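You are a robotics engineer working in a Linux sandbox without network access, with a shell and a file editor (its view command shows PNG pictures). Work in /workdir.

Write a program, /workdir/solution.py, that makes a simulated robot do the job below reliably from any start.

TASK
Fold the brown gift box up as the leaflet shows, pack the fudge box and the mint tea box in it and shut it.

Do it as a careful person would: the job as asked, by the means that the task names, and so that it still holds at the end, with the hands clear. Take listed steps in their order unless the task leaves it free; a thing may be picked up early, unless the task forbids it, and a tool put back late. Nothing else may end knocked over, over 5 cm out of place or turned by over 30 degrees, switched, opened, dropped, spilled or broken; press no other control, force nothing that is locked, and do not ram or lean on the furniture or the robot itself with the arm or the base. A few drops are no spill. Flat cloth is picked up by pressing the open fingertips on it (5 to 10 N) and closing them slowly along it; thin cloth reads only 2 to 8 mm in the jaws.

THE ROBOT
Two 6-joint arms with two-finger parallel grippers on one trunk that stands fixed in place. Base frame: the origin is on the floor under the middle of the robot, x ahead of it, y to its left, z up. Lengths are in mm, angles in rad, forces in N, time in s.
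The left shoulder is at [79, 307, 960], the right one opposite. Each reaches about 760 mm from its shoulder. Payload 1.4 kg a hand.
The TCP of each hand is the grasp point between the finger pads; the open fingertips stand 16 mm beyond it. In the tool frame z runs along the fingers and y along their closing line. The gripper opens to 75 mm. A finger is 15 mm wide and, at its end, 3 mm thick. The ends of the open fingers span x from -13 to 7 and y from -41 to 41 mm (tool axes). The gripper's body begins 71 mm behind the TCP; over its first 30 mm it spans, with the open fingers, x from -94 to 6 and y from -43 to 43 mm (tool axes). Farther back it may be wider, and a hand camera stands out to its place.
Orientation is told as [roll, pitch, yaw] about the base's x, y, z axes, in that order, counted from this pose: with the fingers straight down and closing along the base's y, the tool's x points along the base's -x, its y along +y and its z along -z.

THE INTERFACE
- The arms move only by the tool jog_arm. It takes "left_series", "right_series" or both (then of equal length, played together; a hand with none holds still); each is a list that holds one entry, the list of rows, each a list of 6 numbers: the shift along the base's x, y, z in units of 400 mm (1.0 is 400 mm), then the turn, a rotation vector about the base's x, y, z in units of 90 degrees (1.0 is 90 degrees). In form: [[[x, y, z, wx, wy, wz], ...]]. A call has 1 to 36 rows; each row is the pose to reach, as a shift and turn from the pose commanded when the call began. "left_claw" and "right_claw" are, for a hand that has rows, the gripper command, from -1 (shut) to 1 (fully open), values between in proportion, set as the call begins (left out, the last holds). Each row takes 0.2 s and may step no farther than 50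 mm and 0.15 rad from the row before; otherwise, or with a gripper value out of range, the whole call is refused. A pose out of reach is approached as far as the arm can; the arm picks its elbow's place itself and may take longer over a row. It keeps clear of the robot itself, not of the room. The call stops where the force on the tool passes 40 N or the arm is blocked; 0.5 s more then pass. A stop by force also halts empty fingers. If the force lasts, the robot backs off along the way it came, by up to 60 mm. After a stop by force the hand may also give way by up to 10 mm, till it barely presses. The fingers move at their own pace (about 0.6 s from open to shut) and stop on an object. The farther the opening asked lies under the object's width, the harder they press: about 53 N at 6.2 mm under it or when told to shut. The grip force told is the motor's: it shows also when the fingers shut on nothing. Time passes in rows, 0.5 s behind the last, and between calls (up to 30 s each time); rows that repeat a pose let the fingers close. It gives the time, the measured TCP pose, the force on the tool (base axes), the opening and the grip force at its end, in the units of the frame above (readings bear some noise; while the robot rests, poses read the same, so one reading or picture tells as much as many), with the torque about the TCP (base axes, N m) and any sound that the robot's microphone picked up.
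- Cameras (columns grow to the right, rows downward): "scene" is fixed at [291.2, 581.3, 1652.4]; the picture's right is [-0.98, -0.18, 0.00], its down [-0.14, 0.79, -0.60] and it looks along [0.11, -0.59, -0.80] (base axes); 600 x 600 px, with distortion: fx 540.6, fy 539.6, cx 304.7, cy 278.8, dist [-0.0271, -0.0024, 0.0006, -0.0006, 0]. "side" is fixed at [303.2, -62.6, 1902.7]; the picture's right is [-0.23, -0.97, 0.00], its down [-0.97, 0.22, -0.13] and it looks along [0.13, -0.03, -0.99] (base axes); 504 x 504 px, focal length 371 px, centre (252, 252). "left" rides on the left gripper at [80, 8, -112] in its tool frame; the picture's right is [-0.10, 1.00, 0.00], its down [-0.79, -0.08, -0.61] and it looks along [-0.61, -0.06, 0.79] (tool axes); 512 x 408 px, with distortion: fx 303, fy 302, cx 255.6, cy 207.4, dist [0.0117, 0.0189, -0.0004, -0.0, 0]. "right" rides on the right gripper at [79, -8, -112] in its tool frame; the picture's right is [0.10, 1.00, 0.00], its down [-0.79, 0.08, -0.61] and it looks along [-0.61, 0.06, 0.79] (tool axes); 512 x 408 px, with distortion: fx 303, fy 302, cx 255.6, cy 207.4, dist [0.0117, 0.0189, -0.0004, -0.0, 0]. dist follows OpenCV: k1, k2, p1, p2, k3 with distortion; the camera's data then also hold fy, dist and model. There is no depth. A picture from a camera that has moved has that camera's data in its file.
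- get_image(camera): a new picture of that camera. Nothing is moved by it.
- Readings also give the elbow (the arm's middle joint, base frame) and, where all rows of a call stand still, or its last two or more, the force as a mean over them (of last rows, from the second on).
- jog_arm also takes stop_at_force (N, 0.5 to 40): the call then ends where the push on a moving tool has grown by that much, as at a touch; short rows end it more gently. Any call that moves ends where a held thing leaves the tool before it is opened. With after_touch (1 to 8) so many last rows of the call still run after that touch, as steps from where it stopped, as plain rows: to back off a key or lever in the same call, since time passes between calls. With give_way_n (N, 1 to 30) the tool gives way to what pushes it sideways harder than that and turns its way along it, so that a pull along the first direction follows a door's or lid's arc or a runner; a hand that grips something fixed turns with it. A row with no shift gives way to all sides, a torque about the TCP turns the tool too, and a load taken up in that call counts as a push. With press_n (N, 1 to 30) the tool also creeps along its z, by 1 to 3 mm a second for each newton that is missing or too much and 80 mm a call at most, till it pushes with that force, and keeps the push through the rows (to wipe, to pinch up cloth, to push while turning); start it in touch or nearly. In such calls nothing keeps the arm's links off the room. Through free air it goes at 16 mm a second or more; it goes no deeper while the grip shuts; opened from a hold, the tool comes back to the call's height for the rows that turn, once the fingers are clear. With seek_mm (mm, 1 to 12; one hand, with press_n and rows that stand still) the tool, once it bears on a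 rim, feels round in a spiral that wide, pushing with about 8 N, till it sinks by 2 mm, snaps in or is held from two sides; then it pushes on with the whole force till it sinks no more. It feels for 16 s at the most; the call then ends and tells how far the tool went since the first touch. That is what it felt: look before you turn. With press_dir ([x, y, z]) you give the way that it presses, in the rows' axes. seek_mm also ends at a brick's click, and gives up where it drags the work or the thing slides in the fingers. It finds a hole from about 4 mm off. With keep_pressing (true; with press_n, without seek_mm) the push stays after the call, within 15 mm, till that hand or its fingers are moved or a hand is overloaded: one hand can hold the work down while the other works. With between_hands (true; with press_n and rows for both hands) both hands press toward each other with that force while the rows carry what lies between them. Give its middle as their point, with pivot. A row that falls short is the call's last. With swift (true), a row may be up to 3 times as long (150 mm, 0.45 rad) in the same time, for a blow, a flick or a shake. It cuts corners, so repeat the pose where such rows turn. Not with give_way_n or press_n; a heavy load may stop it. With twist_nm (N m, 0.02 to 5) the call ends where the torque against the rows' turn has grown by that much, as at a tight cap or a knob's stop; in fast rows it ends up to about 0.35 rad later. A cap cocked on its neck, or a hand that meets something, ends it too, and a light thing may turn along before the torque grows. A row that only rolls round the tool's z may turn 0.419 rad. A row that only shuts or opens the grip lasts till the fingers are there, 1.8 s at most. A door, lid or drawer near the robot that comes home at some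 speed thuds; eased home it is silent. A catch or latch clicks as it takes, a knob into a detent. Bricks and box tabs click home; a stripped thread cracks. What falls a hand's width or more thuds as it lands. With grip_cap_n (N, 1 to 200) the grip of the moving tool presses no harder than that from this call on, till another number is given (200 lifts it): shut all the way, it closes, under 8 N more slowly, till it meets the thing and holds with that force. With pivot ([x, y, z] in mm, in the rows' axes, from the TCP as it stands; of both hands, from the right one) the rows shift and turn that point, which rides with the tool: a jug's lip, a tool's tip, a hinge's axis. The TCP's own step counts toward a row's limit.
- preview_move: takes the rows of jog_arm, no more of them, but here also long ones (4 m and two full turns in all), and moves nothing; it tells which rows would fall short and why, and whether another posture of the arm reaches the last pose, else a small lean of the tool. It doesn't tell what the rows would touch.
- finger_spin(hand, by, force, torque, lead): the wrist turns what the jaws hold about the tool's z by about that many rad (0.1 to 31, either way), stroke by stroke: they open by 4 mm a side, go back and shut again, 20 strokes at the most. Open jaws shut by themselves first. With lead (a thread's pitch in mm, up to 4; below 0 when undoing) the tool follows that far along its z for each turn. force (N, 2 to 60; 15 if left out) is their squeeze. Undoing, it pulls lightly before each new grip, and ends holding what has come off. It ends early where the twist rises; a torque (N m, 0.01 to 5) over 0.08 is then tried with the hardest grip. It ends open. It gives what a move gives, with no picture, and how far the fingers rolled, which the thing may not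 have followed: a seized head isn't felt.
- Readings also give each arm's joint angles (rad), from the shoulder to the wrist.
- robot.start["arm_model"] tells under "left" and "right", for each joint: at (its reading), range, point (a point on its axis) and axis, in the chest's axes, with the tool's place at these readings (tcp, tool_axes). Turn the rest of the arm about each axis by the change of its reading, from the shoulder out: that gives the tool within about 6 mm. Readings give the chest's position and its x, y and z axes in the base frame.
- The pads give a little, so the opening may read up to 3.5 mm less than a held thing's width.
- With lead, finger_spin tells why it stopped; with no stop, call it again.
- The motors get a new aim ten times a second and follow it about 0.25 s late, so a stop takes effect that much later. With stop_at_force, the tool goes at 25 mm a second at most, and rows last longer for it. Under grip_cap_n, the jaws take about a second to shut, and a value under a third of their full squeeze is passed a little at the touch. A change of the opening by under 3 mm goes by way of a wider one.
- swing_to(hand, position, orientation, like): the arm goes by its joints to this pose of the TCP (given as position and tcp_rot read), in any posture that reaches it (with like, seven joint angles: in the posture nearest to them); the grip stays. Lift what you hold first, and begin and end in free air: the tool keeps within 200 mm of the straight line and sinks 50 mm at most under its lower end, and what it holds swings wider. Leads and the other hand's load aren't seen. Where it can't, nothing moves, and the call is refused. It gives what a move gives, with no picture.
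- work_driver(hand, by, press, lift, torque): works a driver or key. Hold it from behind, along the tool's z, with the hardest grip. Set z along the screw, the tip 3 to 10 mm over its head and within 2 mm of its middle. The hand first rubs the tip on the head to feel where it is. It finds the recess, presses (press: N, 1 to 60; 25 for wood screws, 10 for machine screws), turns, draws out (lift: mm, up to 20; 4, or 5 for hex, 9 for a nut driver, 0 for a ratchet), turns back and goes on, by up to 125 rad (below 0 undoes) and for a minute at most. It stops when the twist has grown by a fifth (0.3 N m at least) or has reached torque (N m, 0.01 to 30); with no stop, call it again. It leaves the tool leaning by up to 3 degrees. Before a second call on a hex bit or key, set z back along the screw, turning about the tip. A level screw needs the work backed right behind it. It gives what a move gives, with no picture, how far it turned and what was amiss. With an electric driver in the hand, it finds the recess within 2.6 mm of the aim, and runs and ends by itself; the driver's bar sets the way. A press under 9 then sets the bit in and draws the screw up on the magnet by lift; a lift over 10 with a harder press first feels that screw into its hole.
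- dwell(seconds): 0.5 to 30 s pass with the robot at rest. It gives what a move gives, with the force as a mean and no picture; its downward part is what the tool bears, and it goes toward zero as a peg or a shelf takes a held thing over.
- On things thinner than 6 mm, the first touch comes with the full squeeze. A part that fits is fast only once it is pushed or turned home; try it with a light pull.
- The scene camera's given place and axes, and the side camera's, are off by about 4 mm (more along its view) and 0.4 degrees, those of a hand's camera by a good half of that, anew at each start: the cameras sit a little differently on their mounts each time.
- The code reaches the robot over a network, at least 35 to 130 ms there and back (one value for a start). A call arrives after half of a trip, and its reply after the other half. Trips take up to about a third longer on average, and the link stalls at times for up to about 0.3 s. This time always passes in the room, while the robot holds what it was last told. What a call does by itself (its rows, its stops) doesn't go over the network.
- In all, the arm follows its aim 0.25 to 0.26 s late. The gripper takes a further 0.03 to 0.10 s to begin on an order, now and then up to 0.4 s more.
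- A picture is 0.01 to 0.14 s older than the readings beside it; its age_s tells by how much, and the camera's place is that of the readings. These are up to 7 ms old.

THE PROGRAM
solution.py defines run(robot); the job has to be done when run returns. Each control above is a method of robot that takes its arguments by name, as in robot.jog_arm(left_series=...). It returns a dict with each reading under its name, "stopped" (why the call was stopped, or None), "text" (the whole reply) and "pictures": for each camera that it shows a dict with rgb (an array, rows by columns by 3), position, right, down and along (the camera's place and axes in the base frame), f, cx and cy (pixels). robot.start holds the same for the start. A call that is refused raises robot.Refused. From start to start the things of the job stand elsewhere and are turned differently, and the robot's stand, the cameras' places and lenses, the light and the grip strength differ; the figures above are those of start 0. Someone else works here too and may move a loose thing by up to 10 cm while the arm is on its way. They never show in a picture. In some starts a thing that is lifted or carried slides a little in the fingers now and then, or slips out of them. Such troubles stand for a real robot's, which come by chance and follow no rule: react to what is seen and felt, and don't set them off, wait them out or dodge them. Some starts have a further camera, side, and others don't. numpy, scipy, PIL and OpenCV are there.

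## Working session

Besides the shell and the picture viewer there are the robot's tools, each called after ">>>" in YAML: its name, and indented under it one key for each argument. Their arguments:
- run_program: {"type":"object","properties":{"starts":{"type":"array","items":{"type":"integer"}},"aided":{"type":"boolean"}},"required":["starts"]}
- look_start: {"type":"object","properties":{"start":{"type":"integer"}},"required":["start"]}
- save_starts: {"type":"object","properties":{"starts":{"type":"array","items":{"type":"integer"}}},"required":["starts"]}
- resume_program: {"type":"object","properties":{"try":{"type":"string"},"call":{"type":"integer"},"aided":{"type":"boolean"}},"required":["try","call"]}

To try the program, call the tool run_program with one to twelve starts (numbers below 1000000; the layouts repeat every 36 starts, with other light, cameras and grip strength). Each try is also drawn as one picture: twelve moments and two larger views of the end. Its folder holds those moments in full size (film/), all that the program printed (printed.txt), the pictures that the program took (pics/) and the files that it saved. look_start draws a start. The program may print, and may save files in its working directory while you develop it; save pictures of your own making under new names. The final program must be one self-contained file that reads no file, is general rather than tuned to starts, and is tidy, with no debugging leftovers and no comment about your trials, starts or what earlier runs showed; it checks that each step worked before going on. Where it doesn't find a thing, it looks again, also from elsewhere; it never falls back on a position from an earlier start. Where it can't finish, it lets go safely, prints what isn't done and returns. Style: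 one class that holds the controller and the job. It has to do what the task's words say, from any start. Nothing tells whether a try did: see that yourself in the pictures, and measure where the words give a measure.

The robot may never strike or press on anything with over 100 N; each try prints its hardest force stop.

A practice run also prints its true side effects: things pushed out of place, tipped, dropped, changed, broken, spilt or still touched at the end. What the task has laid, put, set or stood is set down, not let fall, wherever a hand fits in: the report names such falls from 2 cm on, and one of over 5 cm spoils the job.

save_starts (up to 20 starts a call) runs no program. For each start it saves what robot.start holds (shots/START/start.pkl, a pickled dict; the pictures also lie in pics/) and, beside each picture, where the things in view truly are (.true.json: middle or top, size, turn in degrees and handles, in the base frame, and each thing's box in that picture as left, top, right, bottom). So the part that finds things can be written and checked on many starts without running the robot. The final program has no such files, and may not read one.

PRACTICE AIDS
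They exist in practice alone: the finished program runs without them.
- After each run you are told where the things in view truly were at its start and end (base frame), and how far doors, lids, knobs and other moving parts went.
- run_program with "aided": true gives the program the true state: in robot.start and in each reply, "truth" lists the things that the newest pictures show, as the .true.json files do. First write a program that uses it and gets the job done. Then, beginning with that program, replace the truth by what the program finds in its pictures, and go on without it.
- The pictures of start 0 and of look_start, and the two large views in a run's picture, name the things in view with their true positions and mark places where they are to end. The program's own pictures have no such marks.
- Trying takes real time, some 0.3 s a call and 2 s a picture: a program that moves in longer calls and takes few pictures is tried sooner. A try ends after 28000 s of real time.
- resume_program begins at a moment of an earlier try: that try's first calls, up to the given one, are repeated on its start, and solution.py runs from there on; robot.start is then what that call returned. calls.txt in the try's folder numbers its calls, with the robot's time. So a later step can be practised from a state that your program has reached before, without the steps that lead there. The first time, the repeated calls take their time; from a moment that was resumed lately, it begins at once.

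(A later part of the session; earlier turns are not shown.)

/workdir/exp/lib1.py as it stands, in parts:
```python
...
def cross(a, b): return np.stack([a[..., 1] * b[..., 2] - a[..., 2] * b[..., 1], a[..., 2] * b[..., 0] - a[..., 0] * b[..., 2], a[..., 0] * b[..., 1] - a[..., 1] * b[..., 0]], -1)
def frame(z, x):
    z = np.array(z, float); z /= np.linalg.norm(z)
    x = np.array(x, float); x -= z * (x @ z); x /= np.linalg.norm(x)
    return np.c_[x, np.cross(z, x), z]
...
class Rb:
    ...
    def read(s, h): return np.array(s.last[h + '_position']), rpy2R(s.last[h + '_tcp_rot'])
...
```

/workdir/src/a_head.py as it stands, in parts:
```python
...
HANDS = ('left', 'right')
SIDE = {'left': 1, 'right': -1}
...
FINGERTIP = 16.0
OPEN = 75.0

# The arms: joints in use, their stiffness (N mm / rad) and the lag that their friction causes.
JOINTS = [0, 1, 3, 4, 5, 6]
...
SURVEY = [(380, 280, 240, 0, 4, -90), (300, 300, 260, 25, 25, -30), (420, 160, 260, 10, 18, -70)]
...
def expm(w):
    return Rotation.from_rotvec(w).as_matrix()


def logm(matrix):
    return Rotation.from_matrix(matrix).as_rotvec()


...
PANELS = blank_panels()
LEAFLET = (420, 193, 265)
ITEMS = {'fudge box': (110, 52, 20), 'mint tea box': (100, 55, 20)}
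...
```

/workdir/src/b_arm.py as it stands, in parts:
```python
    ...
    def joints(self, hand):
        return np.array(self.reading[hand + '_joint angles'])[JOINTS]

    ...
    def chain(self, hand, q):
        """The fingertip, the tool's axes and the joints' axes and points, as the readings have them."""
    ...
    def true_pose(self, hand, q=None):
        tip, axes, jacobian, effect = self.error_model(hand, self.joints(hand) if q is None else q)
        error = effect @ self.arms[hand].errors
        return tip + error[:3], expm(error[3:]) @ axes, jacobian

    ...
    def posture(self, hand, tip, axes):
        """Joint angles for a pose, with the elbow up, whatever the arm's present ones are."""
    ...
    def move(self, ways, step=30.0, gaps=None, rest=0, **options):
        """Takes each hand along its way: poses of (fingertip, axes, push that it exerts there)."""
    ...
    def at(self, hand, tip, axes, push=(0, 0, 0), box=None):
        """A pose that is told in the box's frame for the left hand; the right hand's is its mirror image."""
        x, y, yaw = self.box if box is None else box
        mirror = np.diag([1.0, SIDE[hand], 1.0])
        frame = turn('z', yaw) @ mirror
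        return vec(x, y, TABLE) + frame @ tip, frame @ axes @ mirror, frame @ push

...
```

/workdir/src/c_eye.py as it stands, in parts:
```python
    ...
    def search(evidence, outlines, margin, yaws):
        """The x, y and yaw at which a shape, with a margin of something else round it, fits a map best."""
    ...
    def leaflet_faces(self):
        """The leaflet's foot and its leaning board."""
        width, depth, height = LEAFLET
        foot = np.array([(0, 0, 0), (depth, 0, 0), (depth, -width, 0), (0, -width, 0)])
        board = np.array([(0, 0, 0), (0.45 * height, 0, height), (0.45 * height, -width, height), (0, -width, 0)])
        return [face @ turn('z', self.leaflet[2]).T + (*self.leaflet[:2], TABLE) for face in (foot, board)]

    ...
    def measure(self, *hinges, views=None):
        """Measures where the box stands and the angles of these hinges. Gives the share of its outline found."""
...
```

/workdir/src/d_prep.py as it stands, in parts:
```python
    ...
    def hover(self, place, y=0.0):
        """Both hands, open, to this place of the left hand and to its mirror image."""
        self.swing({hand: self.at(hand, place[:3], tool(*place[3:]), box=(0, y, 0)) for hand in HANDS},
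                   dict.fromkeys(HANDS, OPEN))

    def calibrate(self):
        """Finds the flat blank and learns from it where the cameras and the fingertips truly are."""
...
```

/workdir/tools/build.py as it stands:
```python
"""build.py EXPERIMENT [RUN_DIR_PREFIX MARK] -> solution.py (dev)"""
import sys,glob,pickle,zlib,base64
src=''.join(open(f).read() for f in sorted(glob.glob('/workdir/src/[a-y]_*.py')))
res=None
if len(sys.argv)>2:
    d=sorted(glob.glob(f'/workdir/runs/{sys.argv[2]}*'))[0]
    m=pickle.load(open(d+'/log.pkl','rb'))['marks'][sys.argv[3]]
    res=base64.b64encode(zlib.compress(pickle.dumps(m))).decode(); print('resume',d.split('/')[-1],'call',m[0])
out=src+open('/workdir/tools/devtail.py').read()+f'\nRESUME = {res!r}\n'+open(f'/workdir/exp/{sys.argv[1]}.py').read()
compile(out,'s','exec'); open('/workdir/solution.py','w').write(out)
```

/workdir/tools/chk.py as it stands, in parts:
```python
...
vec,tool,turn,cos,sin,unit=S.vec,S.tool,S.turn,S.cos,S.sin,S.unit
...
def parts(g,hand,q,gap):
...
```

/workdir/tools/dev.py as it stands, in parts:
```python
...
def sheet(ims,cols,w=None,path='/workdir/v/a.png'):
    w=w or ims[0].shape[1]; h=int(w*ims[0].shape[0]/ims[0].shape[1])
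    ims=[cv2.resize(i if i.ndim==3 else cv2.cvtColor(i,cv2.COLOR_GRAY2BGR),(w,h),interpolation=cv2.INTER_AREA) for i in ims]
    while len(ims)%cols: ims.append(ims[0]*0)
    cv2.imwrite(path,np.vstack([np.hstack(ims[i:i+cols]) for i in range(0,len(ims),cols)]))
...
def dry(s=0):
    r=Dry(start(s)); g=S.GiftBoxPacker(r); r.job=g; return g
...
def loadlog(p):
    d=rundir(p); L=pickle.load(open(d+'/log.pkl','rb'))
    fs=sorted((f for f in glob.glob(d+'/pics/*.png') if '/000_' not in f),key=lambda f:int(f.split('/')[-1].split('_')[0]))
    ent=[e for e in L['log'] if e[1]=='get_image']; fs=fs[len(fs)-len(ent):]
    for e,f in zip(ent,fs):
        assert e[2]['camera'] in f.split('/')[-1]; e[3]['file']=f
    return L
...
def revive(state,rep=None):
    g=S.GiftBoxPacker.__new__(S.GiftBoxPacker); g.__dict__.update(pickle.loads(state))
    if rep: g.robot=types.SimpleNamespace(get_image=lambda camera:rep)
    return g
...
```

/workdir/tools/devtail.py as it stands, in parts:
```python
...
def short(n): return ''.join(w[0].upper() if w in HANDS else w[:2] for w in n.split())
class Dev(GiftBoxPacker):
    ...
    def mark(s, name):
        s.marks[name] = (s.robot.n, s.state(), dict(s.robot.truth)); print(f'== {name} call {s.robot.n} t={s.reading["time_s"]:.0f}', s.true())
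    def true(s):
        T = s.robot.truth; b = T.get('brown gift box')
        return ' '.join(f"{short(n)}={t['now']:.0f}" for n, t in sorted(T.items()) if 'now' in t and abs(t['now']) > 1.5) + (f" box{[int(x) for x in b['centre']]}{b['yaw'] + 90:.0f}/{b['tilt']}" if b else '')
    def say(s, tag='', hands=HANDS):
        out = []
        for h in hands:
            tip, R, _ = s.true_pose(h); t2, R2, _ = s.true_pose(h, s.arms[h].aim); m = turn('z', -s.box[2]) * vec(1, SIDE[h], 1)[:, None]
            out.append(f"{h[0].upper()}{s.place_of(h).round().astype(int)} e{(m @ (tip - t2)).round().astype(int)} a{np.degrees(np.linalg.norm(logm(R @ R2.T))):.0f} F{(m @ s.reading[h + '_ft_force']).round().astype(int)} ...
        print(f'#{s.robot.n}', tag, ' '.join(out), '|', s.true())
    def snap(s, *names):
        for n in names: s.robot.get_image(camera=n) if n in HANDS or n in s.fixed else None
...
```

View /workdir/v/a.png

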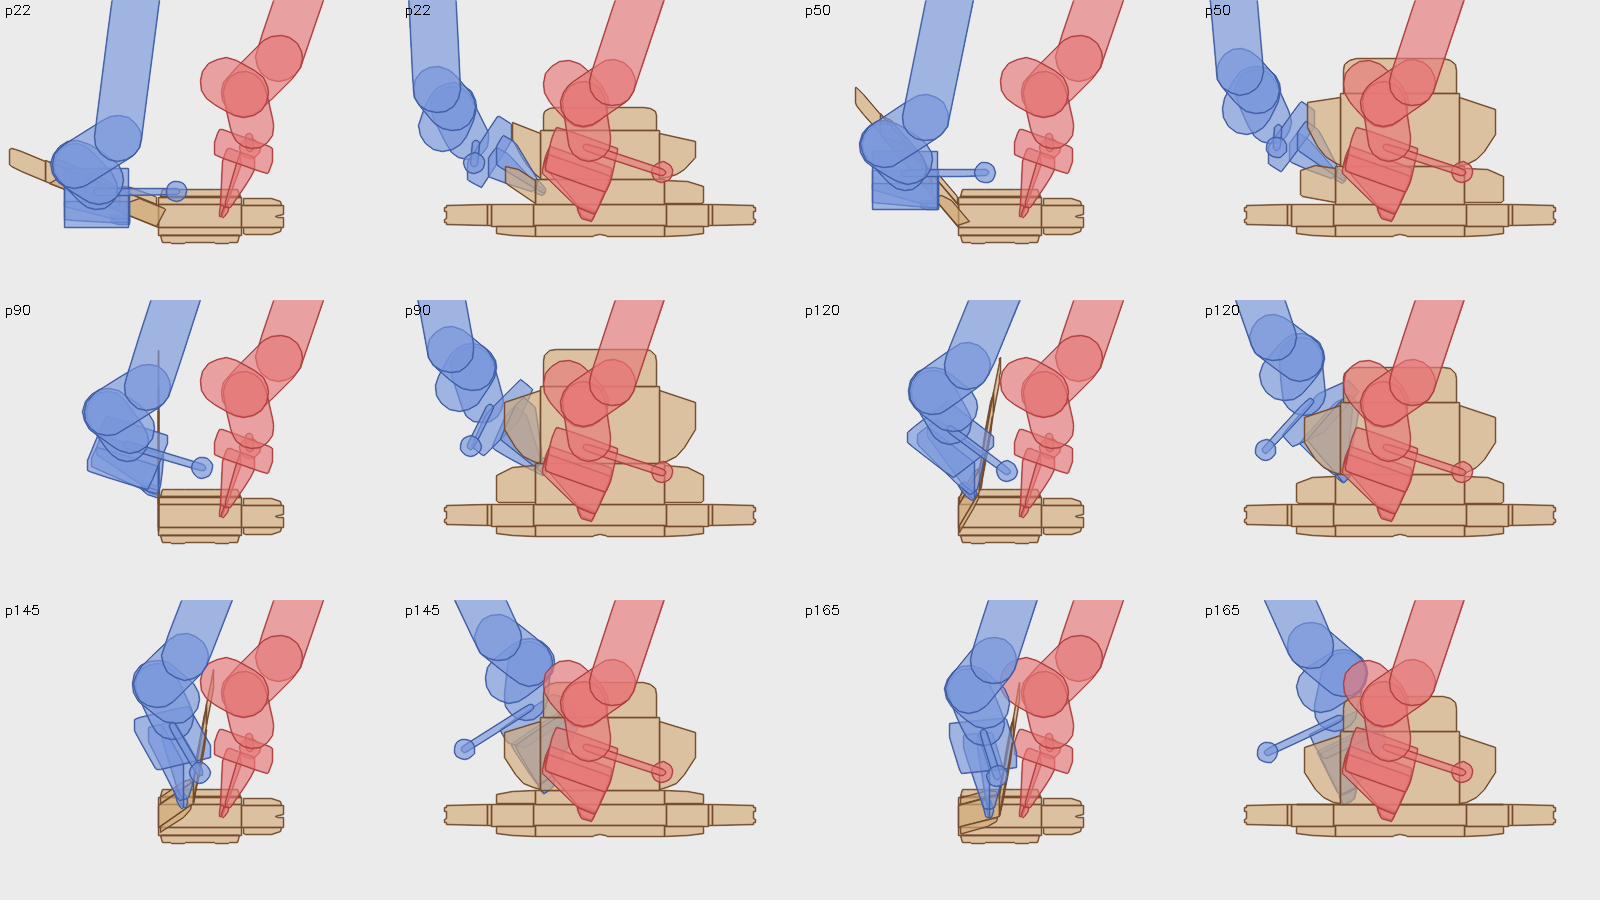

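```bash
cd /workdir && python3 - <<'EOF'
import re
p='src/c_eye.py'; s=open(p).read()
s=s.replace("""        board = np.array([(0, 0, 0), (0.45 * height, 0, height), (0.45 * height, -width, height), (0, -width, 0)])""","""        board = np.array([(0, 0, 0), (0.53 * height, 0, height), (0.53 * height, -width, height), (0, -width, 0)])""")
open(p,'w').write(s)
p='src/a_head.py'; s=open(p).read()
s=s.replace("LEAFLET = (420, 193, 265)","LEAFLET = (420, 193, 275)")
open(p,'w').write(s)
EOF
cat > src/e_fold.py <<'EOF'

    # ------------------------------------------------------------------ holding and moving the box

    def touch(self, hand, point, axes, way, push=(0, 0, 0), gap=0.0, box=None):
        """The pose in which the fingers' end, coming along this way, just meets a point."""
        corners = np.array([(x, s * (gap / 2 + 3), 0) for x in (-8, 6) for s in (1, -1)]) @ axes.T
        weights = np.exp(corners @ unit(way) / 1.5)
        return self.at(hand, point - weights @ corners / weights.sum(), axes, push, box)

    def pad(self, hand, point, axes, finger, push=(0, 0, 0), gap=OPEN):
        """The pose in which the end of one finger's pad is at a point; finger is 1 or -1 along the tool's y."""
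        return self.at(hand, point - axes[:, 1] * finger * gap / 2, axes, push)

    def hold(self, hand, spot, axes, force=20.0, above=60):
        """Sets a shut hand on the card from above and leaves it pressing there."""
        def pose(height, push=0.0):
            return self.touch(hand, vec(*spot, height), axes, DOWN, push * DOWN)

        self.move({hand: [pose(above), pose(12)]}, gaps={hand: 0})
        self.move({hand: [pose(3), pose(3, force)]}, step=5)

    def lift(self, hand, height=60):
        """Takes a hand straight up."""
        tip, axes, _ = self.true_pose(hand, self.arms[hand].aim)
        self.move({hand: [(tip, axes, np.zeros(3)), (tip + (0, 0, height), axes, np.zeros(3))]})

    def drag(self, goal, spots, force=7.0, above=60):
        """Slides the box to a new pose under two fingertips; spots are their places in the box's frame."""
        def poses(box, height, push=0.0, pull=np.zeros(3)):
            return {hand: self.touch(hand, (turn('z', box[2]) @ vec(*spot, height) + (*box[:2], 0)) * (1, SIDE[hand], 1),
                                     tool(15, 12), DOWN, push * DOWN + pull * (1, SIDE[hand], 1), box=np.zeros(3))
                    for hand, spot in zip(HANDS, spots)}

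        def ways(*stages):
            return {hand: [stage[hand] for stage in stages] for hand in HANDS}

        self.move(ways(poses(self.box, above), poses(self.box, 12)), gaps=dict.fromkeys(HANDS, 0))
        self.move(ways(poses(self.box, 3), poses(self.box, 3, force)), step=5)
        stages = []
        for before, box in zip(np.linspace(self.box, goal, 7), np.linspace(self.box, goal, 7)[1:]):
            start, stage = poses(before, 3), poses(box, 3, force)
            stages.append({hand: (tip, axes, push + 0.4 * force * (tip - start[hand][0]) / (np.linalg.norm(tip - start[hand][0]) + 1))
                           for hand, (tip, axes, push) in stage.items()})
        self.move(ways(*stages, poses(goal, 3), poses(goal, 15), poses(goal, above)), step=12)
        self.box = np.array(goal, float)

    # ------------------------------------------------------------------ folding

    def lift_edge(self, hand, hinge, axis, edge, axes, finger, angle, push=6.0, above=50):
        """Pushes a pad against the edge of a flat panel and carries that edge up round the hinge."""
        hinge, edge = vec(*hinge, 1.5), vec(*edge, 1.5)
        outward = unit(np.cross((0, 0, 1), axis))
        outward *= np.sign(outward @ (edge - hinge))

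        def pose(degrees, force):
            fold = expm(np.radians(degrees) * np.array(axis))
            point = hinge + fold @ (edge - hinge) + DOWN * (1.5 + min(degrees / 10, 2))
            return self.pad(hand, point, axes, finger, fold @ (-force * outward + (0, 0, 1 + degrees / 30)))

        def beside(height, push=0.0):
            return self.pad(hand, edge + 5 * outward + (0, 0, height - 1.5), axes, finger, push * DOWN)

        self.move({hand: [beside(above), beside(12)]}, gaps={hand: OPEN})
        self.move({hand: [beside(0), beside(0, 3)]}, step=4, rest=1)
        self.trace('down')
        self.move({hand: self.pad(hand, edge + 1.5 * DOWN, axes, finger, -push * outward + DOWN)}, step=3, rest=1)
        self.trace('edge')
        self.move({hand: [pose(degrees, push) for degrees in np.linspace(0, angle, 9)[1:]]}, step=6)
        self.trace('lifted')
        self.move({hand: [pose(degrees, 2) for degrees in np.linspace(angle, 0.55 * (angle - 13), 4)]}, step=8)
        tip, axes, _ = pose(0.55 * (angle - 13), 0)[:3]
        self.move({hand: (tip + self.at(hand, (0, 0, 0), axes, 4 * outward)[2], axes, np.zeros(3))})
        self.lift(hand, above)

    def trace(self, tag):
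        pass
EOF
python3 - <<'EOF'
p='/workdir/src/a_head.py'; s=open(p).read()
s=s.replace("OPEN = 75.0\n","OPEN = 75.0\nDOWN = np.array([0.0, 0.0, -1.0])\n")
open(p,'w').write(s)
p='/workdir/tools/devtail.py'; s=open(p).read()
s=s.replace("    def snap(s, *names):","""    def trace(s, tag): s.say(tag)
    def est(s, *hinges):
        b = s.box.copy(); sup = s.measure(*hinges)
        print(f'#{s.robot.n} EST sup {sup:.2f} box {s.box} d {s.box - b}', ' '.join(f'{short(n)}={s.angles[n]:.0f}' for n in hinges), '|', s.true())
    def snap(s, *names):""")
open(p,'w').write(s)
EOF
cat > exp/f1.py <<'EOF'
def experiment(g):
    g.calibrate()
    g.mark('cal'); print(g.box, g.leaflet, g.table)
    g.est()
    g.drag(vec(320, 30, 22), [turn('z', -g.box[2])[:2, :2] @ (0, s * 110) for s in (1, -1)])
    g.hover(SURVEY[0])
    g.est()
    g.mark('pose1')
    g.hold('right', (-32, -50), tool(25, 20, -90), above=100)
    g.say('hold')
    g.lift_edge('left', (64, 0), (0, -1, 0), (125, 121), tool(0, -5, -90), 1, 55, above=90)
    g.say('released'); g.snap('scene')
    g.mark('lift1')
EOF
python3 tools/build.py f1 && python3 - <<'EOF'
import sys; sys.path.insert(0,'/workdir/tools')
from chk import *
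print(tool(0,-5,-90).round(2))
EOF
```

```text
[[-0.   1.  -0.1]
 [ 1.   0.   0. ]
 [ 0.  -0.1 -1. ]]
```

>>> run_program:
  starts: [14]
  aided: true

```text
start 14: the program ran to its end; ended at 70 s after 54 calls; force stops 0; side effects: welcome box is still touched; picture: runs/012_start14/film.png
truly, at the start (base frame, mm): brown gift box middle [305.0, -44.0, 741.0], turned -75.0 degrees; fudge box middle [209.0, 333.0, 750.0], turned -4.0 degrees; brown gift box inside top [309.0, -43.0, 743.0], turned -75.0 degrees; mint tea box middle [247.0, -374.0, 750.0], turned 145.0 degrees; brown gift box left outer wall middle [268.0, 87.0, 741.0], turned to 0.0 degrees (shut 90.0, open 0.0); brown gift box left back ear middle [362.0, 105.0, 741.0], turned to 0.0 degrees (shut 90.0, open 0.0); brown gift box left wall top middle [259.0, 122.0, 741.0], turned to 0.0 degrees (shut 90.0, open 0.0); brown gift box left inner wall middle [249.0, 156.0, 741.0], turned to 0.0 degrees (shut 90.0, open 0.0); brown gift box back wall middle [398.0, -18.0, 741.0], turned to -0.0 degrees (shut 90.0, open 0.0); brown gift box left front ear middle [179.0, 55.0, 741.0], turned to -0.0 degrees (shut 90.0, open 0.0); brown gift box left lid wing middle [459.0, 119.0, 741.0], turned to 0.0 degrees (shut 90.0, open 0.0); brown gift box right front ear middle [247.0, -193.0, 741.0], turned to -0.0 degrees (shut 90.0, open 0.0); brown gift box right outer wall middle [341.0, -175.0, 741.0], turned to 0.0 degrees (shut 90.0, open 0.0); brown gift box right wall top middle [351.0, -210.0, 741.0], turned to 0.0 degrees (shut 90.0, open 0.0); brown gift box front wall middle [212.0, -70.0, 741.0], turned to 0.0 degrees (shut 90.0, open 0.0); brown gift box lid middle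 [489.0, 7.0, 741.0], turned to -0.0 degrees (shut 90.0, open 0.0)
truly, at the end (base frame, mm): brown gift box middle [321.0, 13.0, 741.0], turned -71.0 degrees; fudge box middle [209.0, 333.0, 750.0], turned -4.0 degrees; brown gift box inside top [325.0, 14.0, 743.0], turned -71.0 degrees; mint tea box middle [247.0, -374.0, 750.0], turned 145.0 degrees; brown gift box front wall middle [230.0, -19.0, 742.0], turned to 0.1 degrees (shut 90.0, open 0.0); brown gift box left outer wall middle [276.0, 141.0, 742.0], turned to 0.1 degrees (shut 90.0, open 0.0); brown gift box left front ear middle [189.0, 103.0, 742.0], turned to 0.0 degrees (shut 90.0, open 0.0); brown gift box left wall top middle [264.0, 175.0, 742.0], turned to 0.1 degrees (shut 90.0, open 0.0); brown gift box back wall middle [412.0, 45.0, 742.0], turned to -0.0 degrees (shut 90.0, open 0.0); brown gift box left back ear middle [369.0, 166.0, 742.0], turned to 0.0 degrees (shut 90.0, open 0.0); brown gift box left inner wall middle [253.0, 208.0, 742.0], turned to 0.1 degrees (shut 90.0, open 0.0); brown gift box right front ear middle [274.0, -140.0, 742.0], turned to 0.1 degrees (shut 90.0, open 0.0); brown gift box right outer wall middle [366.0, -116.0, 742.0], turned to 0.0 degrees (shut 90.0, open 0.0); brown gift box right back ear middle [453.0, -77.0, 742.0], turned to 0.1 degrees (shut 90.0, open 0.0); brown gift box right wall top middle [378.0, -150.0, 742.0], turned to 0.0 degrees (shut 90.0, open 0.0); brown gift box lid middle [502.0, 76.0, 742.0], turned to -0.0 degrees (shut 90.0, open 0.0)
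truly, parts that move: brown gift box left outer wall turns from 90 (shut) to 0 (open) degrees: 0 at the start, 0 to 0.2 on the way, 0.1 at the end; brown gift box left back ear turns from 90 (shut) to 0 (open) degrees: 0 at the start, 0 to 0 on the way, 0 at the end; brown gift box left wall top turns from 90 (shut) to 0 (open) degrees: 0 at the start, 0 to 0.1 on the way, 0.1 at the end; brown gift box left inner wall turns from 90 (shut) to 0 (open) degrees: 0 at the start, 0 to 0.1 on the way, 0.1 at the end; brown gift box back wall turns from 90 (shut) to 0 (open) degrees: -0 at the start, -0 to -0 on the way, -0 at the end; brown gift box left front ear turns from 90 (shut) to 0 (open) degrees: -0 at the start, -0 to -0 on the way, 0 at the end; brown gift box left lid wing turns from 90 (shut) to 0 (open) degrees: 0 at the start, 0 to 0 on the way, 0 at the end; brown gift box right front ear turns from 90 (shut) to 0 (open) degrees: -0 at the start, -0 to 0.1 on the way, 0.1 at the end
== cal call 40 t=44  box[305, -44, 741]15/0
[303.1 -40.5  15.2] [ 553.3 -155.8   -5. ] (np.float64(160.0), np.float64(830.0), np.float64(-595.0), np.float64(640.0))
#44 EST sup 0.93 box [303.2 -41.1  15.2] d [ 0.1 -0.6  0. ]  |  box[305, -44, 741]15/0
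#52 EST sup 0.95 box [317.6  13.2  19.4] d [ -2.4 -16.8  -2.6]  |  box[319, 9, 742]20/0
== pose1 call 52 t=62  box[319, 9, 742]20/0
   #54 NOTE ["right hand out of reach, approached as far as the arm can: row 7 (row 7: the arm would meet the robot's body; short by 15.0 mm and 0.052 rad)"]
, in experiment
    g.hold('right', (-32, -50), tool(25, 20, -90), above=100)
    ~~~~~~^^^^^^^^^^^^^^^^^^^^^^^^^^^^^^^^^^^^^^^^^^^^^^^^^^^
  File "solution.py", line 695, in hold
    self.move({hand: [pose(3), pose(3, force)]}, step=5)
    ~~~~~~~~~^^^^^^^^^^^^^^^^^^^^^^^^^^^^^^^^^^^^^^^^^^^
  File "solution.py", line 222, in move
    self.play({hand: path + path[-1:] * rest for hand, path in paths.items()}, gaps, **options)
    ~~~~~~~~~^^^^^^^^^^^^^^^^^^^^^^^^^^^^^^^^^^^^^^^^^^^^^^^^^^^^^^^^^^^^^^^^^^^^^^^^^^^^^^^^^^
  File "solution.py", line 274, in play
    raise RuntimeError(f'the arms stopped: {self.reading["stopped"] or "out of reach"}')
RuntimeError: the arms stopped: out of reach

#54 died L[146 232 239] e[0 0 0] a0 F[-1  0 -1] g75.1 R[-35 -51   6] e[0 0 0] a0 F[-1  1 21] g0.0 |  box[321, 13, 741]19/0
```

```bash
cd /workdir && ls runs/012_start14/film; tail -5 runs/012_start14/calls.txt | cut -c1-300; python3 - <<'EOF'
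import sys; sys.path.insert(0,'/workdir/tools')
from chk import *
import cv2,glob
fs=sorted(glob.glob('/workdir/runs/012_start14/film/*'))
sheet([cv2.imread(f) for f in fs[-3:]],3,600)
L=loadlog('012'); g=revive(L['end'])
e=L['log'][-1]; print(e[3]['text'][:1500])
print(np.array(e[2]['right_series'][0])*[400,400,400,90,90,90])
q=g.joints('right'); print(np.degrees(q)); print(g.chain('right',q)[3].round())
EOF
```

```text
00_0s.png
01_5s.png
02_11s.png
03_17s.png
04_23s.png
05_38s.png
06_44s.png
07_47s.png
08_53s.png
09_63s.png
10_70s.png
11_70s.png
50 62.7 s get_image
51 62.9 s get_image
52 63.0 s get_image
53 67.7 s jog_arm
54 69.7 s jog_arm
time_s: 69.7
left_position: [381.5, 277.8, 992.6]
left_tcp_rot: [-0.002, 0.004, -1.594]
left_ft_force: [-0.7, -0.2, -0.9]
left_moment: [-0.04, -0.03, 0.01]
left_finger_gap: 75.1
left_gripper_force: 0.0
left_joint angles: [0.204, 0.213, 0.0, 1.539, 1.391, 1.573, -1.389]
left_elbow: [134.5, 284.0, 1217.1]
right_position: [269.3, 32.4, 755.0]
right_tcp_rot: [-0.311, -0.412, 1.89]
right_ft_force: [-1.0, -1.3, 21.3]
right_moment: [0.03, -0.1, 0.01]
right_finger_gap: 0.0
right_gripper_force: 36.4
right_joint angles: [1.052, 0.538, 0.0, 2.218, -0.119, 1.492, -0.754]
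right_elbow: [137.5, -166.8, 1188.0]
right hand out of reach, approached as far as the arm can: row 7 (row 7: the arm would meet the robot's body; short by 15.0 mm and 0.052 rad)
left joints allow a turn about the tool's z of: [0.524, -3.665]
right joints allow a turn about the tool's z of: [0.698, 0.0]
chest position: [-0.3, 0.1, 960.0]
chest axes: [[1.0, 0.0, 0.0002], [0.0, 1.0, 0.0001], [-0.0002, -0.0001, 1.0]]
head pan, tilt: [-0.065, 1.213]
[[  1.2   2.7  -2.8   0.5   0.1  -0.5]
 [  2.3   4.1  -6.3   0.7  -0.2  -0.2]
 [ -7.1 -10.4 -15.6  -2.5   2.   -0.2]
 [-17.2 -26.  -25.6  -5.7   4.3  -0.3]
 [-27.7 -42.3 -35.4  -9.    6.6  -0.4]
 [-38.6 -59.2 -44.2 -12.4   8.9  -0.6]
 [-49.7 -76.4 -51.9 -15.8  11.3  -0.8]]
[ 60.3  30.8 127.1  -6.8  85.5 -43.2]
[[  60. -300.  919.]
 [  70. -282.  960.]
 [ 137. -165. 1187.]
 [ 210.  -37.  982.]
 [ 245.   24.  937.]
 [ 234.   10.  887.]]
```

View /workdir/v/a.png

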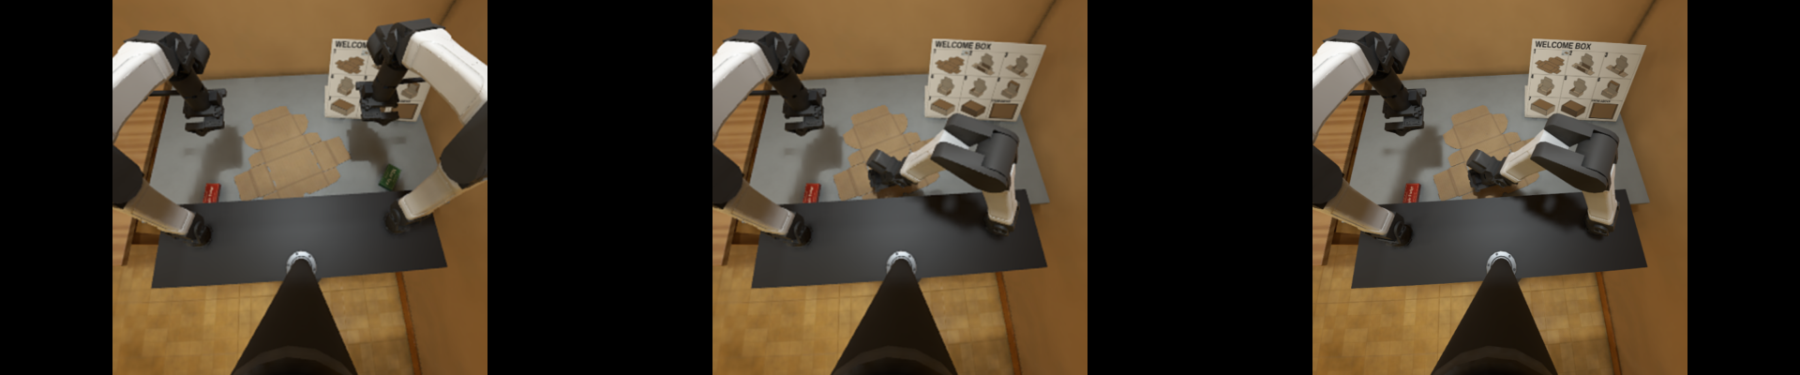

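```bash
cd /workdir && cat > exp/p1.py <<'EOF'
def experiment(g):
    out = []
    rng = np.random.default_rng(1)
    def rows(hand, pose):
        arm = g.arms[hand]; q = g.posture(hand, *pose[:2])
        if q is None: return None
        tip, axes = g.chain(hand, q)[:2]
        return np.r_[(tip - 16 * axes[:, 2] - arm.sent[0]) / 400, logm(axes @ arm.sent[1].T) / (np.pi / 2)].tolist()
    for k in range(60):
        o, a, y = rng.uniform(0, 50), rng.uniform(0, 30), rng.uniform(-100, 60)
        Y, Z = rng.uniform(-60, 200), rng.uniform(-50, 60)
        poses = [g.at('right', (x, Y, Z), tool(o, a, y), box=(0, 0, 0)) for x in np.arange(380, 130, -10.)]
        rr = [rows('right', p) for p in poses]; n = rr.index(None) if None in rr else len(rr)
        if n < 3: continue
        rep = g.robot.r.preview_move(right_series=[rr[:n]])
        out.append(('trunk', poses[:n], rep['text']))
        if k < 3: print(rep['text'][:600])
    for k in range(60):
        P = {}
        for h in HANDS:
            o, a, y = rng.uniform(0, 40), rng.uniform(0, 20), rng.uniform(-100, 60); X, Z = rng.uniform(340, 420), rng.uniform(0, 60)
            P[h] = [g.at(h, (X, Y, Z), tool(o, a, y), box=(0, 0, 0)) for Y in np.arange(170, -40, -7.)]
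        rr = {h: [rows(h, p) for p in P[h]] for h in HANDS}; n = min(r.index(None) if None in r else len(r) for r in rr.values())
        if n < 3: continue
        rep = g.robot.r.preview_move(right_series=[rr['right'][:n]], left_series=[rr['left'][:n]])
        out.append(('arms', {h: P[h][:n] for h in HANDS}, rep['text']))
        if k < 2: print(rep['text'][:600])
    pickle.dump(out, open('prev.pkl', 'wb'))
EOF
python3 tools/build.py p1
```

```text
(no output)
```

>>> run_program:
  starts: [14]
  aided: true

```text
start 14: the program ran to its end; ended at 40 s after 120 calls; force stops 0; side effects: none; picture: runs/013_start14/film.png
truly, at the start (base frame, mm): brown gift box middle [305.0, -44.0, 741.0], turned -75.0 degrees; fudge box middle [209.0, 333.0, 750.0], turned -4.0 degrees; brown gift box inside top [309.0, -43.0, 743.0], turned -75.0 degrees; mint tea box middle [247.0, -374.0, 750.0], turned 145.0 degrees; brown gift box left outer wall middle [268.0, 87.0, 741.0], turned to 0.0 degrees (shut 90.0, open 0.0); brown gift box left back ear middle [362.0, 105.0, 741.0], turned to 0.0 degrees (shut 90.0, open 0.0); brown gift box left wall top middle [259.0, 122.0, 741.0], turned to 0.0 degrees (shut 90.0, open 0.0); brown gift box left inner wall middle [249.0, 156.0, 741.0], turned to 0.0 degrees (shut 90.0, open 0.0); brown gift box back wall middle [398.0, -18.0, 741.0], turned to -0.0 degrees (shut 90.0, open 0.0); brown gift box left front ear middle [179.0, 55.0, 741.0], turned to -0.0 degrees (shut 90.0, open 0.0); brown gift box left lid wing middle [459.0, 119.0, 741.0], turned to 0.0 degrees (shut 90.0, open 0.0); brown gift box right front ear middle [247.0, -193.0, 741.0], turned to -0.0 degrees (shut 90.0, open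 0.0); brown gift box right outer wall middle [341.0, -175.0, 741.0], turned to 0.0 degrees (shut 90.0, open 0.0); brown gift box right wall top middle [351.0, -210.0, 741.0], turned to 0.0 degrees (shut 90.0, open 0.0); brown gift box front wall middle [212.0, -70.0, 741.0], turned to 0.0 degrees (shut 90.0, open 0.0); brown gift box lid middle [489.0, 7.0, 741.0], turned to -0.0 degrees (shut 90.0, open 0.0)
truly, at the end (base frame, mm): brown gift box middle [305.0, -44.0, 741.0], turned -75.0 degrees; fudge box middle [209.0, 333.0, 750.0], turned -4.0 degrees; brown gift box inside top [309.0, -43.0, 743.0], turned -75.0 degrees; mint tea box middle [247.0, -374.0, 750.0], turned 145.0 degrees; brown gift box left outer wall middle [268.0, 87.0, 741.0], turned to 0.0 degrees (shut 90.0, open 0.0); brown gift box left back ear middle [362.0, 105.0, 741.0], turned to 0.0 degrees (shut 90.0, open 0.0); brown gift box left wall top middle [259.0, 122.0, 741.0], turned to 0.0 degrees (shut 90.0, open 0.0); brown gift box left inner wall middle [249.0, 156.0, 741.0], turned to 0.0 degrees (shut 90.0, open 0.0); brown gift box back wall middle [398.0, -18.0, 741.0], turned to -0.0 degrees (shut 90.0, open 0.0); brown gift box left front ear middle [179.0, 55.0, 741.0], turned to -0.0 degrees (shut 90.0, open 0.0); brown gift box left lid wing middle [459.0, 119.0, 741.0], turned to 0.0 degrees (shut 90.0, open 0.0); brown gift box right front ear middle [247.0, -193.0, 741.0], turned to -0.0 degrees (shut 90.0, open 0.0); brown gift box right outer wall middle [341.0, -175.0, 741.0], turned to 0.0 degrees (shut 90.0, open 0.0); brown gift box right wall top middle [351.0, -210.0, 741.0], turned to 0.0 degrees (shut 90.0, open 0.0); brown gift box front wall middle [212.0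, -70.0, 741.0], turned to 0.0 degrees (shut 90.0, open 0.0); brown gift box lid middle [489.0, 7.0, 741.0], turned to -0.0 degrees (shut 90.0, open 0.0)
truly, parts that move: brown gift box left outer wall turns from 90 (shut) to 0 (open) degrees: 0 at the start, 0 to 0 on the way, 0 at the end; brown gift box left back ear turns from 90 (shut) to 0 (open) degrees: 0 at the start, 0 to 0 on the way, 0 at the end; brown gift box left wall top turns from 90 (shut) to 0 (open) degrees: 0 at the start, 0 to 0 on the way, 0 at the end; brown gift box left inner wall turns from 90 (shut) to 0 (open) degrees: 0 at the start, 0 to 0 on the way, 0 at the end; brown gift box back wall turns from 90 (shut) to 0 (open) degrees: -0 at the start, -0 to -0 on the way, -0 at the end; brown gift box left front ear turns from 90 (shut) to 0 (open) degrees: -0 at the start, -0 to -0 on the way, -0 at the end; brown gift box left lid wing turns from 90 (shut) to 0 (open) degrees: 0 at the start, 0 to 0 on the way, 0 at the end; brown gift box right front ear turns from 90 (shut) to 0 (open) degrees: -0 at the start, -0 to -0 on the way, -0 at the end
every row is in reach
right hand would fall short: row 15, 16, 17, 18, 19, 20, 21, 22, 23, 24, 25 (row 15: the arm would meet the robot's body; short by 11.0 mm and 0.0 rad; no clear posture reaches the last pose from here)
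right hand would fall short: row 16, 17 (row 16: the arm would meet the robot's body; short by 12.0 mm and 0.0 rad; no clear posture reaches the last pose from here; it does with the tool turned by [-0.017, 0.419, 0.314] rad about the base axes)
every row is in reach
every row is in reach
```

```bash
cd /workdir && cat > /tmp/p.py <<'EOF'
import sys,re; sys.path.insert(0,'/workdir/tools')
from chk import *
out=pickle.load(open('/workdir/runs/013_start14/prev.pkl','rb')); g=dry(14)
T=[];A=[]
for kind,P,text in out:
    m=re.search(r'\(row (\d+): ([^;]*); short by ([\d.]+)',text)
    if kind=='trunk':
        if not m: i=len(P)-1; why='ok'
        else: i=max(int(m[1])-2,0); why=m[2][-14:]
        ps=parts(g,'right',g.posture('right',*P[i][:2]),75)
        d={n:(np.linalg.norm(np.clip(np.c_[X[:,0]-150,np.abs(X[:,2]-900)-20],0,None),axis=1).min()-r) for n,(X,r) in ps.items() if n!='upper'}
        n=min(d,key=d.get); T.append((why,n,round(d[n])))
    else:
        if not m: i=len(P['left'])-1; why='ok'
        else: i=max(int(m[1])-2,0); why=m[2][-14:]
        Q={h:parts(g,h,g.posture(h,*P[h][i][:2]),75) for h in P}
        b=min((cKDTree(X).query(Y)[0].min()-r-s,n,k) for n,(X,r) in Q['left'].items() for k,(Y,s) in Q['right'].items())
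        A.append((why,b[1]+'/'+b[2],round(b[0])))
from collections import defaultdict
for L in (T,A):
    D=defaultdict(list)
    for w,n,d in L: D[w,n].append(d)
    for k in sorted(D): print(k,sorted(D[k]))
    print()
EOF
python3 /tmp/p.py
```

```text
(' the other arm', 'cam') [70, 89, 99, 116, 126, 152]
(' the other arm', 'f+') [128, 177]
(' the other arm', 'fore') [121, 145]
("e robot's body", 'cam') [-16, -16, -16, -16, -16, -16, -16, -16, -16, -9, -7, -6, 5, 9, 18, 26, 28, 29, 30, 31, 35, 38, 49, 51, 53, 55, 57, 58, 64, 68, 70, 77]
("e robot's body", 'f+') [28, 33, 43]
("e robot's body", 'fore') [-25, -11, -4, -2, 8, 11, 58]
("e robot's body", 'j4') [2, 20, 34, 40]
('ok', 'fore') [-22, -7, -3]
('ok', 'j4') [-22]

(' the other arm', 'body/cam') [-6]
(' the other arm', 'cam/wrist') [-6]
(' the other arm', 'f+/f+') [0]
(' the other arm', 'f-/body') [0]
(' the other arm', 'f-/f+') [0]
(' the other arm', 'f-/f-') [1]
(' the other arm', 'f-/stalk') [-1]
(' the other arm', 'f-/wrist') [-12, -1, 0]
(' the other arm', 'j5/body') [-4]
(' the other arm', 'j5/j5') [-11]
(' the other arm', 'wrist/cam') [-23, -4]
(' the other arm', 'wrist/f+') [-29, -4]
('ok', 'body/cam') [-11, -8]
('ok', 'body/f+') [0]
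('ok', 'body/wrist') [-32]
('ok', 'cam/body') [-11]
('ok', 'cam/cam') [-25]
('ok', 'cam/wrist') [-26, -15]
('ok', 'f-/wrist') [-2]
('ok', 'fore/fore') [-59, -53, -49, -28]
('ok', 'fore/j4') [-40]
('ok', 'fore/j5') [-37]
('ok', 'j4/fore') [-57, -48]
('ok', 'j4/j4') [-32, -27]
('ok', 'j4/j5') [-70, -64, -64, -59, -50, -48]
('ok', 'j4/wrist') [-43]
('ok', 'j5/j4') [-73, -54, -51, -45, -42]
('ok', 'j5/j5') [-69, -45, -29, -28, -26]
('ok', 'j5/wrist') [-61, -34]
('ok', 'stalk/cam') [-4]
('ok', 'stalk/wrist') [-17]
('ok', 'wrist/body') [-26]
('ok', 'wrist/f+') [-20]
('ok', 'wrist/j4') [-66]
('ok', 'wrist/j5') [-59]
```

```bash
cd /workdir && cat > /tmp/p.py <<'EOF'
import sys,re; sys.path.insert(0,'/workdir/tools')
from chk import *
out=pickle.load(open('/workdir/runs/013_start14/prev.pkl','rb')); g=dry(14)
for kind,P,text in out:
    m=re.search(r'\(row (\d+): ([^;]*); short by ([\d.]+)',text)
    if kind=='trunk' and m and 'body' in m[2]:
        i=max(int(m[1])-2,0)
        ps=parts(g,'right',g.posture('right',*P[i][:2]),75)
        d={n:(np.linalg.norm(np.clip(np.c_[X[:,0]-150,np.abs(X[:,2]-900)-20],0,None),axis=1).min()-r) for n,(X,r) in ps.items() if n not in('upper','tip+','tip-','stalk')}
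        print(m[1],m[3],' '.join(f'{n}{d[n]:.0f}' for n in sorted(d,key=d.get)[:3]),'cam',ps['cam'][0][0].round().astype(int))
EOF
python3 /tmp/p.py
```

```text
15 11.0 fore-2 j4-2 j540 cam [ 136 -157  759]
16 12.0 fore8 j48 wrist50 cam [ 152 -257  773]
14 12.0 cam5 f+67 body72 cam [ 168 -290  869]
14 8.0 cam30 f+36 body41 cam [ 181 -100  847]
14 11.0 cam9 body97 f+98 cam [ 172 -196  868]
21 8.0 fore11 j411 j572 cam [ 110 -165  770]
8 6.0 cam38 fore86 j486 cam [193 -57 847]
18 4.0 cam-16 body30 wrist40 cam [114   2 886]
9 7.0 cam51 fore71 j471 cam [ 198 -125  833]
22 5.0 cam-16 body21 f+24 cam [ 100 -153  907]
22 12.0 cam-16 body10 f+14 cam [  86 -175  911]
17 10.0 cam-6 body35 wrist43 cam [142 -10 870]
16 10.0 cam-16 body17 f-31 cam [145 -99 890]
19 5.0 cam-16 body35 wrist49 cam [121 -33 897]
22 8.0 cam-16 body18 f+20 cam [ 93 -82 886]
17 5.0 cam-16 body39 j442 cam [ 141 -122  899]
16 10.0 j420 fore21 wrist36 cam [ 176 -304  804]
17 5.0 cam18 f+32 body35 cam [ 184 -233  875]
12 6.0 cam35 body86 f+94 cam [ 189 -168  847]
8 5.0 cam57 fore64 j464 cam [196 -56 823]
16 12.0 cam-7 body25 wrist39 cam [ 159 -107  900]
12 10.0 cam26 fore32 j432 cam [ 189 -138  864]
11 5.0 cam64 fore86 j486 cam [ 198 -125  815]
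18 7.0 fore-11 j4-11 wrist52 cam [ 146 -288  733]
14 10.0 cam29 f+59 body68 cam [ 184 -111  851]
8 11.0 cam58 fore65 j465 cam [ 188 -145  816]
17 12.0 cam-9 body20 f-21 cam [154  37 926]
11 12.0 cam53 fore82 j482 cam [ 188 -104  822]
14 11.0 cam49 body97 f+98 cam [ 184 -273  824]
12 13.0 j440 fore42 cam46 cam [ 179 -250  825]
17 5.0 fore-25 j4-25 j542 cam [ 132 -244  736]
18 4.0 cam-16 body30 wrist47 cam [ 124 -118  900]
16 5.0 fore-4 j4-4 wrist43 cam [ 156 -259  765]
8 9.0 cam55 fore84 j484 cam [ 190 -165  821]
17 7.0 f+43 body44 cam59 cam [ 201 -245  824]
13 4.0 j42 fore3 j522 cam [ 191 -164  797]
18 12.0 cam-16 f+12 body14 cam [ 117 -243  891]
10 11.0 fore58 j458 cam78 cam [ 195 -211  797]
16 9.0 j434 wrist37 fore39 cam [ 209 -188  834]
16 9.0 f+33 body34 wrist40 cam [ 213 -239  865]
14 5.0 cam77 fore94 j494 cam [ 189 -218  796]
16 10.0 cam28 body63 f-77 cam [187 -78 856]
14 12.0 cam31 body65 f+78 cam [ 180 -237  843]
12 4.0 cam68 fore114 j4114 cam [ 194 -148  808]
17 9.0 f+28 body35 wrist46 cam [ 228 -288  876]
11 9.0 cam70 fore73 j473 cam [193 -20 805]
```

```bash
cd /workdir && cat > /tmp/p.py <<'EOF'
import sys,re; sys.path.insert(0,'/workdir/tools')
from chk import *
out=pickle.load(open('/workdir/runs/013_start14/prev.pkl','rb')); g=dry(14)
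R=[]
for kind,P,text in out:
    m=re.search(r'\(row (\d+): ([^;]*); short by ([\d.]+)',text)
    if kind=='trunk' and m and 'body' in m[2]:
        i=max(int(m[1])-2,0); q=g.posture('right',*P[i][:2]); tip,ax,_,pt=g.chain('right',q)
        R.append((tip,ax,pt,q))
def dist(X): return np.linalg.norm(np.clip(np.c_[X[...,0]-150,np.abs(X[...,2]-900)-20].reshape(-1,2),0,None),axis=1)
# which tool-frame point has the most constant minimum distance
rows=[]
for tip,ax,pt,q in R:
    rows.append((dist(pt[3:4])[0],dist(pt[4:5])[0],dist(np.linspace(pt[2],pt[3],20)).min(),*[dist((tip+ax@vec(*p))[None])[0] for p in ((-44,0,-100),(20,0,-120),(80,0,-128),(0,0,-40))],*(tip+ax@vec(80,0,-128)),*np.degrees(q[2:])))
for r in sorted(rows,key=lambda r:r[9]): print(' '.join(f'{x:5.0f}' for x in r))
EOF
python3 /tmp/p.py
```

```text
   25    93    25   111   116   147   162   146  -288   733   170   -59    47   -27
   11    80    11   118   116   144   172   132  -244   736   171   -74    65    -2
   34    78    34   121   102   121   174   136  -157   759   155   -39    96    18
   32    87    32   102    93   115   153   156  -259   765   170   -52    69   -14
   47   110    47   132   105   110   160   110  -165   770   158   -55    55    30
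   44    99    44   106    89   107   149   152  -257   773   169   -45    65   -11
  130   179   130   164   118    93   176   189  -218   796   143    -9    63    -3
   39    60    39   112    95    93   172   191  -164   797   140   -14   111   -16
   94   165    94   193   135    94   209   195  -211   797   153   -42    51    45
   57    85    57    95    78    80   149   176  -304   804   167   -25    84   -34
  109   173   104   197   134    86   197   193   -20   805   136   -48    64    75
  150   200   147   193   130    84   197   194  -148   808   136    -7    71    30
  122   187   120   194   130    80   196   198  -125   815   145   -32    58    54
  101   149   101   162   103    74   181   188  -145   816   153   -26    89    35
  120   150   120   161   102    71   179   190  -165   821   145    -9   104    21
  118   178   118   177   114    69   177   188  -104   822   143   -27    65    45
  100   156   100   174   113    73   188   196   -56   823   146   -33    84    62
  108   125   108    95    79    75   122   201  -245   824   153    -3    66   -31
  150   188   150   162   105    65   164   184  -273   824   144     5    65    -9
   78    90    78   102    69    62   142   179  -250   825   162   -21    99   -15
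  107   146   107   152   101    67   175   198  -125   833   155   -14    97    62
   75    81    75    95    81    75   148   209  -188   834   138     4    96   -28
  117   135   117   126    79    47   146   180  -237   843   147     3    92    -9
  117   123   117   106    66    46   112   181  -100   847   139   -13    84     6
  143   161   143   150    94    51   158   189  -168   847   134    10    93     8
  122   160   122   166   101    54   167   193   -57   847   140   -21    86    46
  134   158   134   135    83    45   125   184  -111   851   136    -7    69    15
  120   141   120   123    79    44   143   187   -78   856   147     9    89    85
   68   136    68   147    89    42   158   189  -138   864   162   -43    60    74
  112   100   112    80    70    65   116   213  -239   865   148     7    87   -36
  149   180   149   151    84    25   138   172  -196   868   145     5    67    22
  152   168   152   136    74    21   117   168  -290   869   150    13    53   -14
  101    93   101    90    38    10   111   142   -10   870   144     5    97    95
  137   132   137    99    65    34   108   184  -233   875   143    16    82   -18
  125   114   125    80    78    78   112   228  -288   876   150    18    84   -52
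  104    94   104    70     3     0    78    93   -82   886   146     3    80    55
   96    91    96    84    20     0    88   114     2   886   143    -8    89    80
  125   104   125    84    36     0    94   145   -99   890   158    13   101    82
  137   115   137    80    20     0    75   117  -243   891   157    16    91     8
   89   103    89    90    26     0    85   121   -33   897   149   -16    75    78
   78   106    78    95    38     0    98   141  -122   899   165   -20    67    72
   97    99    97    85    43     9   102   159  -107   900   165    -4    84    85
   97   109    97    89    28     0    87   124  -118   900   161    -9    73    64
  129   113   129    74    10     0    66   100  -153   907   151    18    79    42
  134   107   134    62     0     0    52    86  -175   911   157    20    83    40
  129   109   129    87    43     7    84   154    37   926   137    11    91   107
```

```bash
cd /workdir && cat > /tmp/p.py <<'EOF'
import sys,re; sys.path.insert(0,'/workdir/tools')
from chk import *
out=pickle.load(open('/workdir/runs/013_start14/prev.pkl','rb')); g=dry(14)
R=[]
for kind,P,text in out:
    m=re.search(r'\(row (\d+): ([^;]*); short by ([\d.]+)',text)
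    if kind=='trunk' and m and 'body' in m[2]:
        i=max(int(m[1])-2,0); R.append({n:(X[::3] if not r else X,r) for n,(X,r) in parts(g,'right',g.posture('right',*P[i][:2]),75).items() if n not in('upper','stalk')})
def cl(ps,X0,Z0,Z1): return min((np.linalg.norm(np.clip(np.c_[X[:,0]-X0,np.maximum(X[:,2]-Z1,Z0-X[:,2])],0,None),axis=1).min()-r,n) for n,(X,r) in ps.items())
res=[]
for X0 in (140,150,160,170):
  for Z0 in (780,800,815,830):
    for Z1 in (840,850,860,870,880):
        c=np.array([cl(ps,X0,Z0,Z1)[0] for ps in R]); res.append((np.mean(abs(c-np.median(c))),X0,Z0,Z1,np.median(c)))
res.sort(); print(np.array(res[:4])); print(sorted((n,round(d)) for d,n in (cl(ps,*res[0][1:4]) for ps in R)))
EOF
python3 /tmp/p.py
```

```text
[[  3.4 170.  780.  850.    0. ]
 [  3.4 170.  800.  850.    0.2]
 [  3.5 170.  780.  860.    0. ]
 [  3.5 170.  800.  860.    0. ]]
[('body', 0), ('body', 0), ('body', 0), ('body', 0), ('cam', -10), ('cam', -9), ('cam', -7), ('cam', -6), ('cam', -6), ('cam', -5), ('cam', -2), ('cam', -2), ('cam', -1), ('cam', 2), ('cam', 2), ('cam', 2), ('cam', 2), ('cam', 3), ('cam', 3), ('cam', 3), ('cam', 4), ('cam', 5), ('cam', 5), ('cam', 7), ('cam', 7), ('cam', 7), ('cam', 8), ('cam', 9), ('cam', 10), ('cam', 12), ('cam', 12), ('f+', 0), ('f+', 0), ('f+', 0), ('f+', 0), ('f+', 0), ('f+', 3), ('f+', 4), ('f-', 0), ('f-', 0), ('f-', 0), ('f-', 0), ('f-', 0), ('f-', 0), ('f-', 0), ('f-', 0)]
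```

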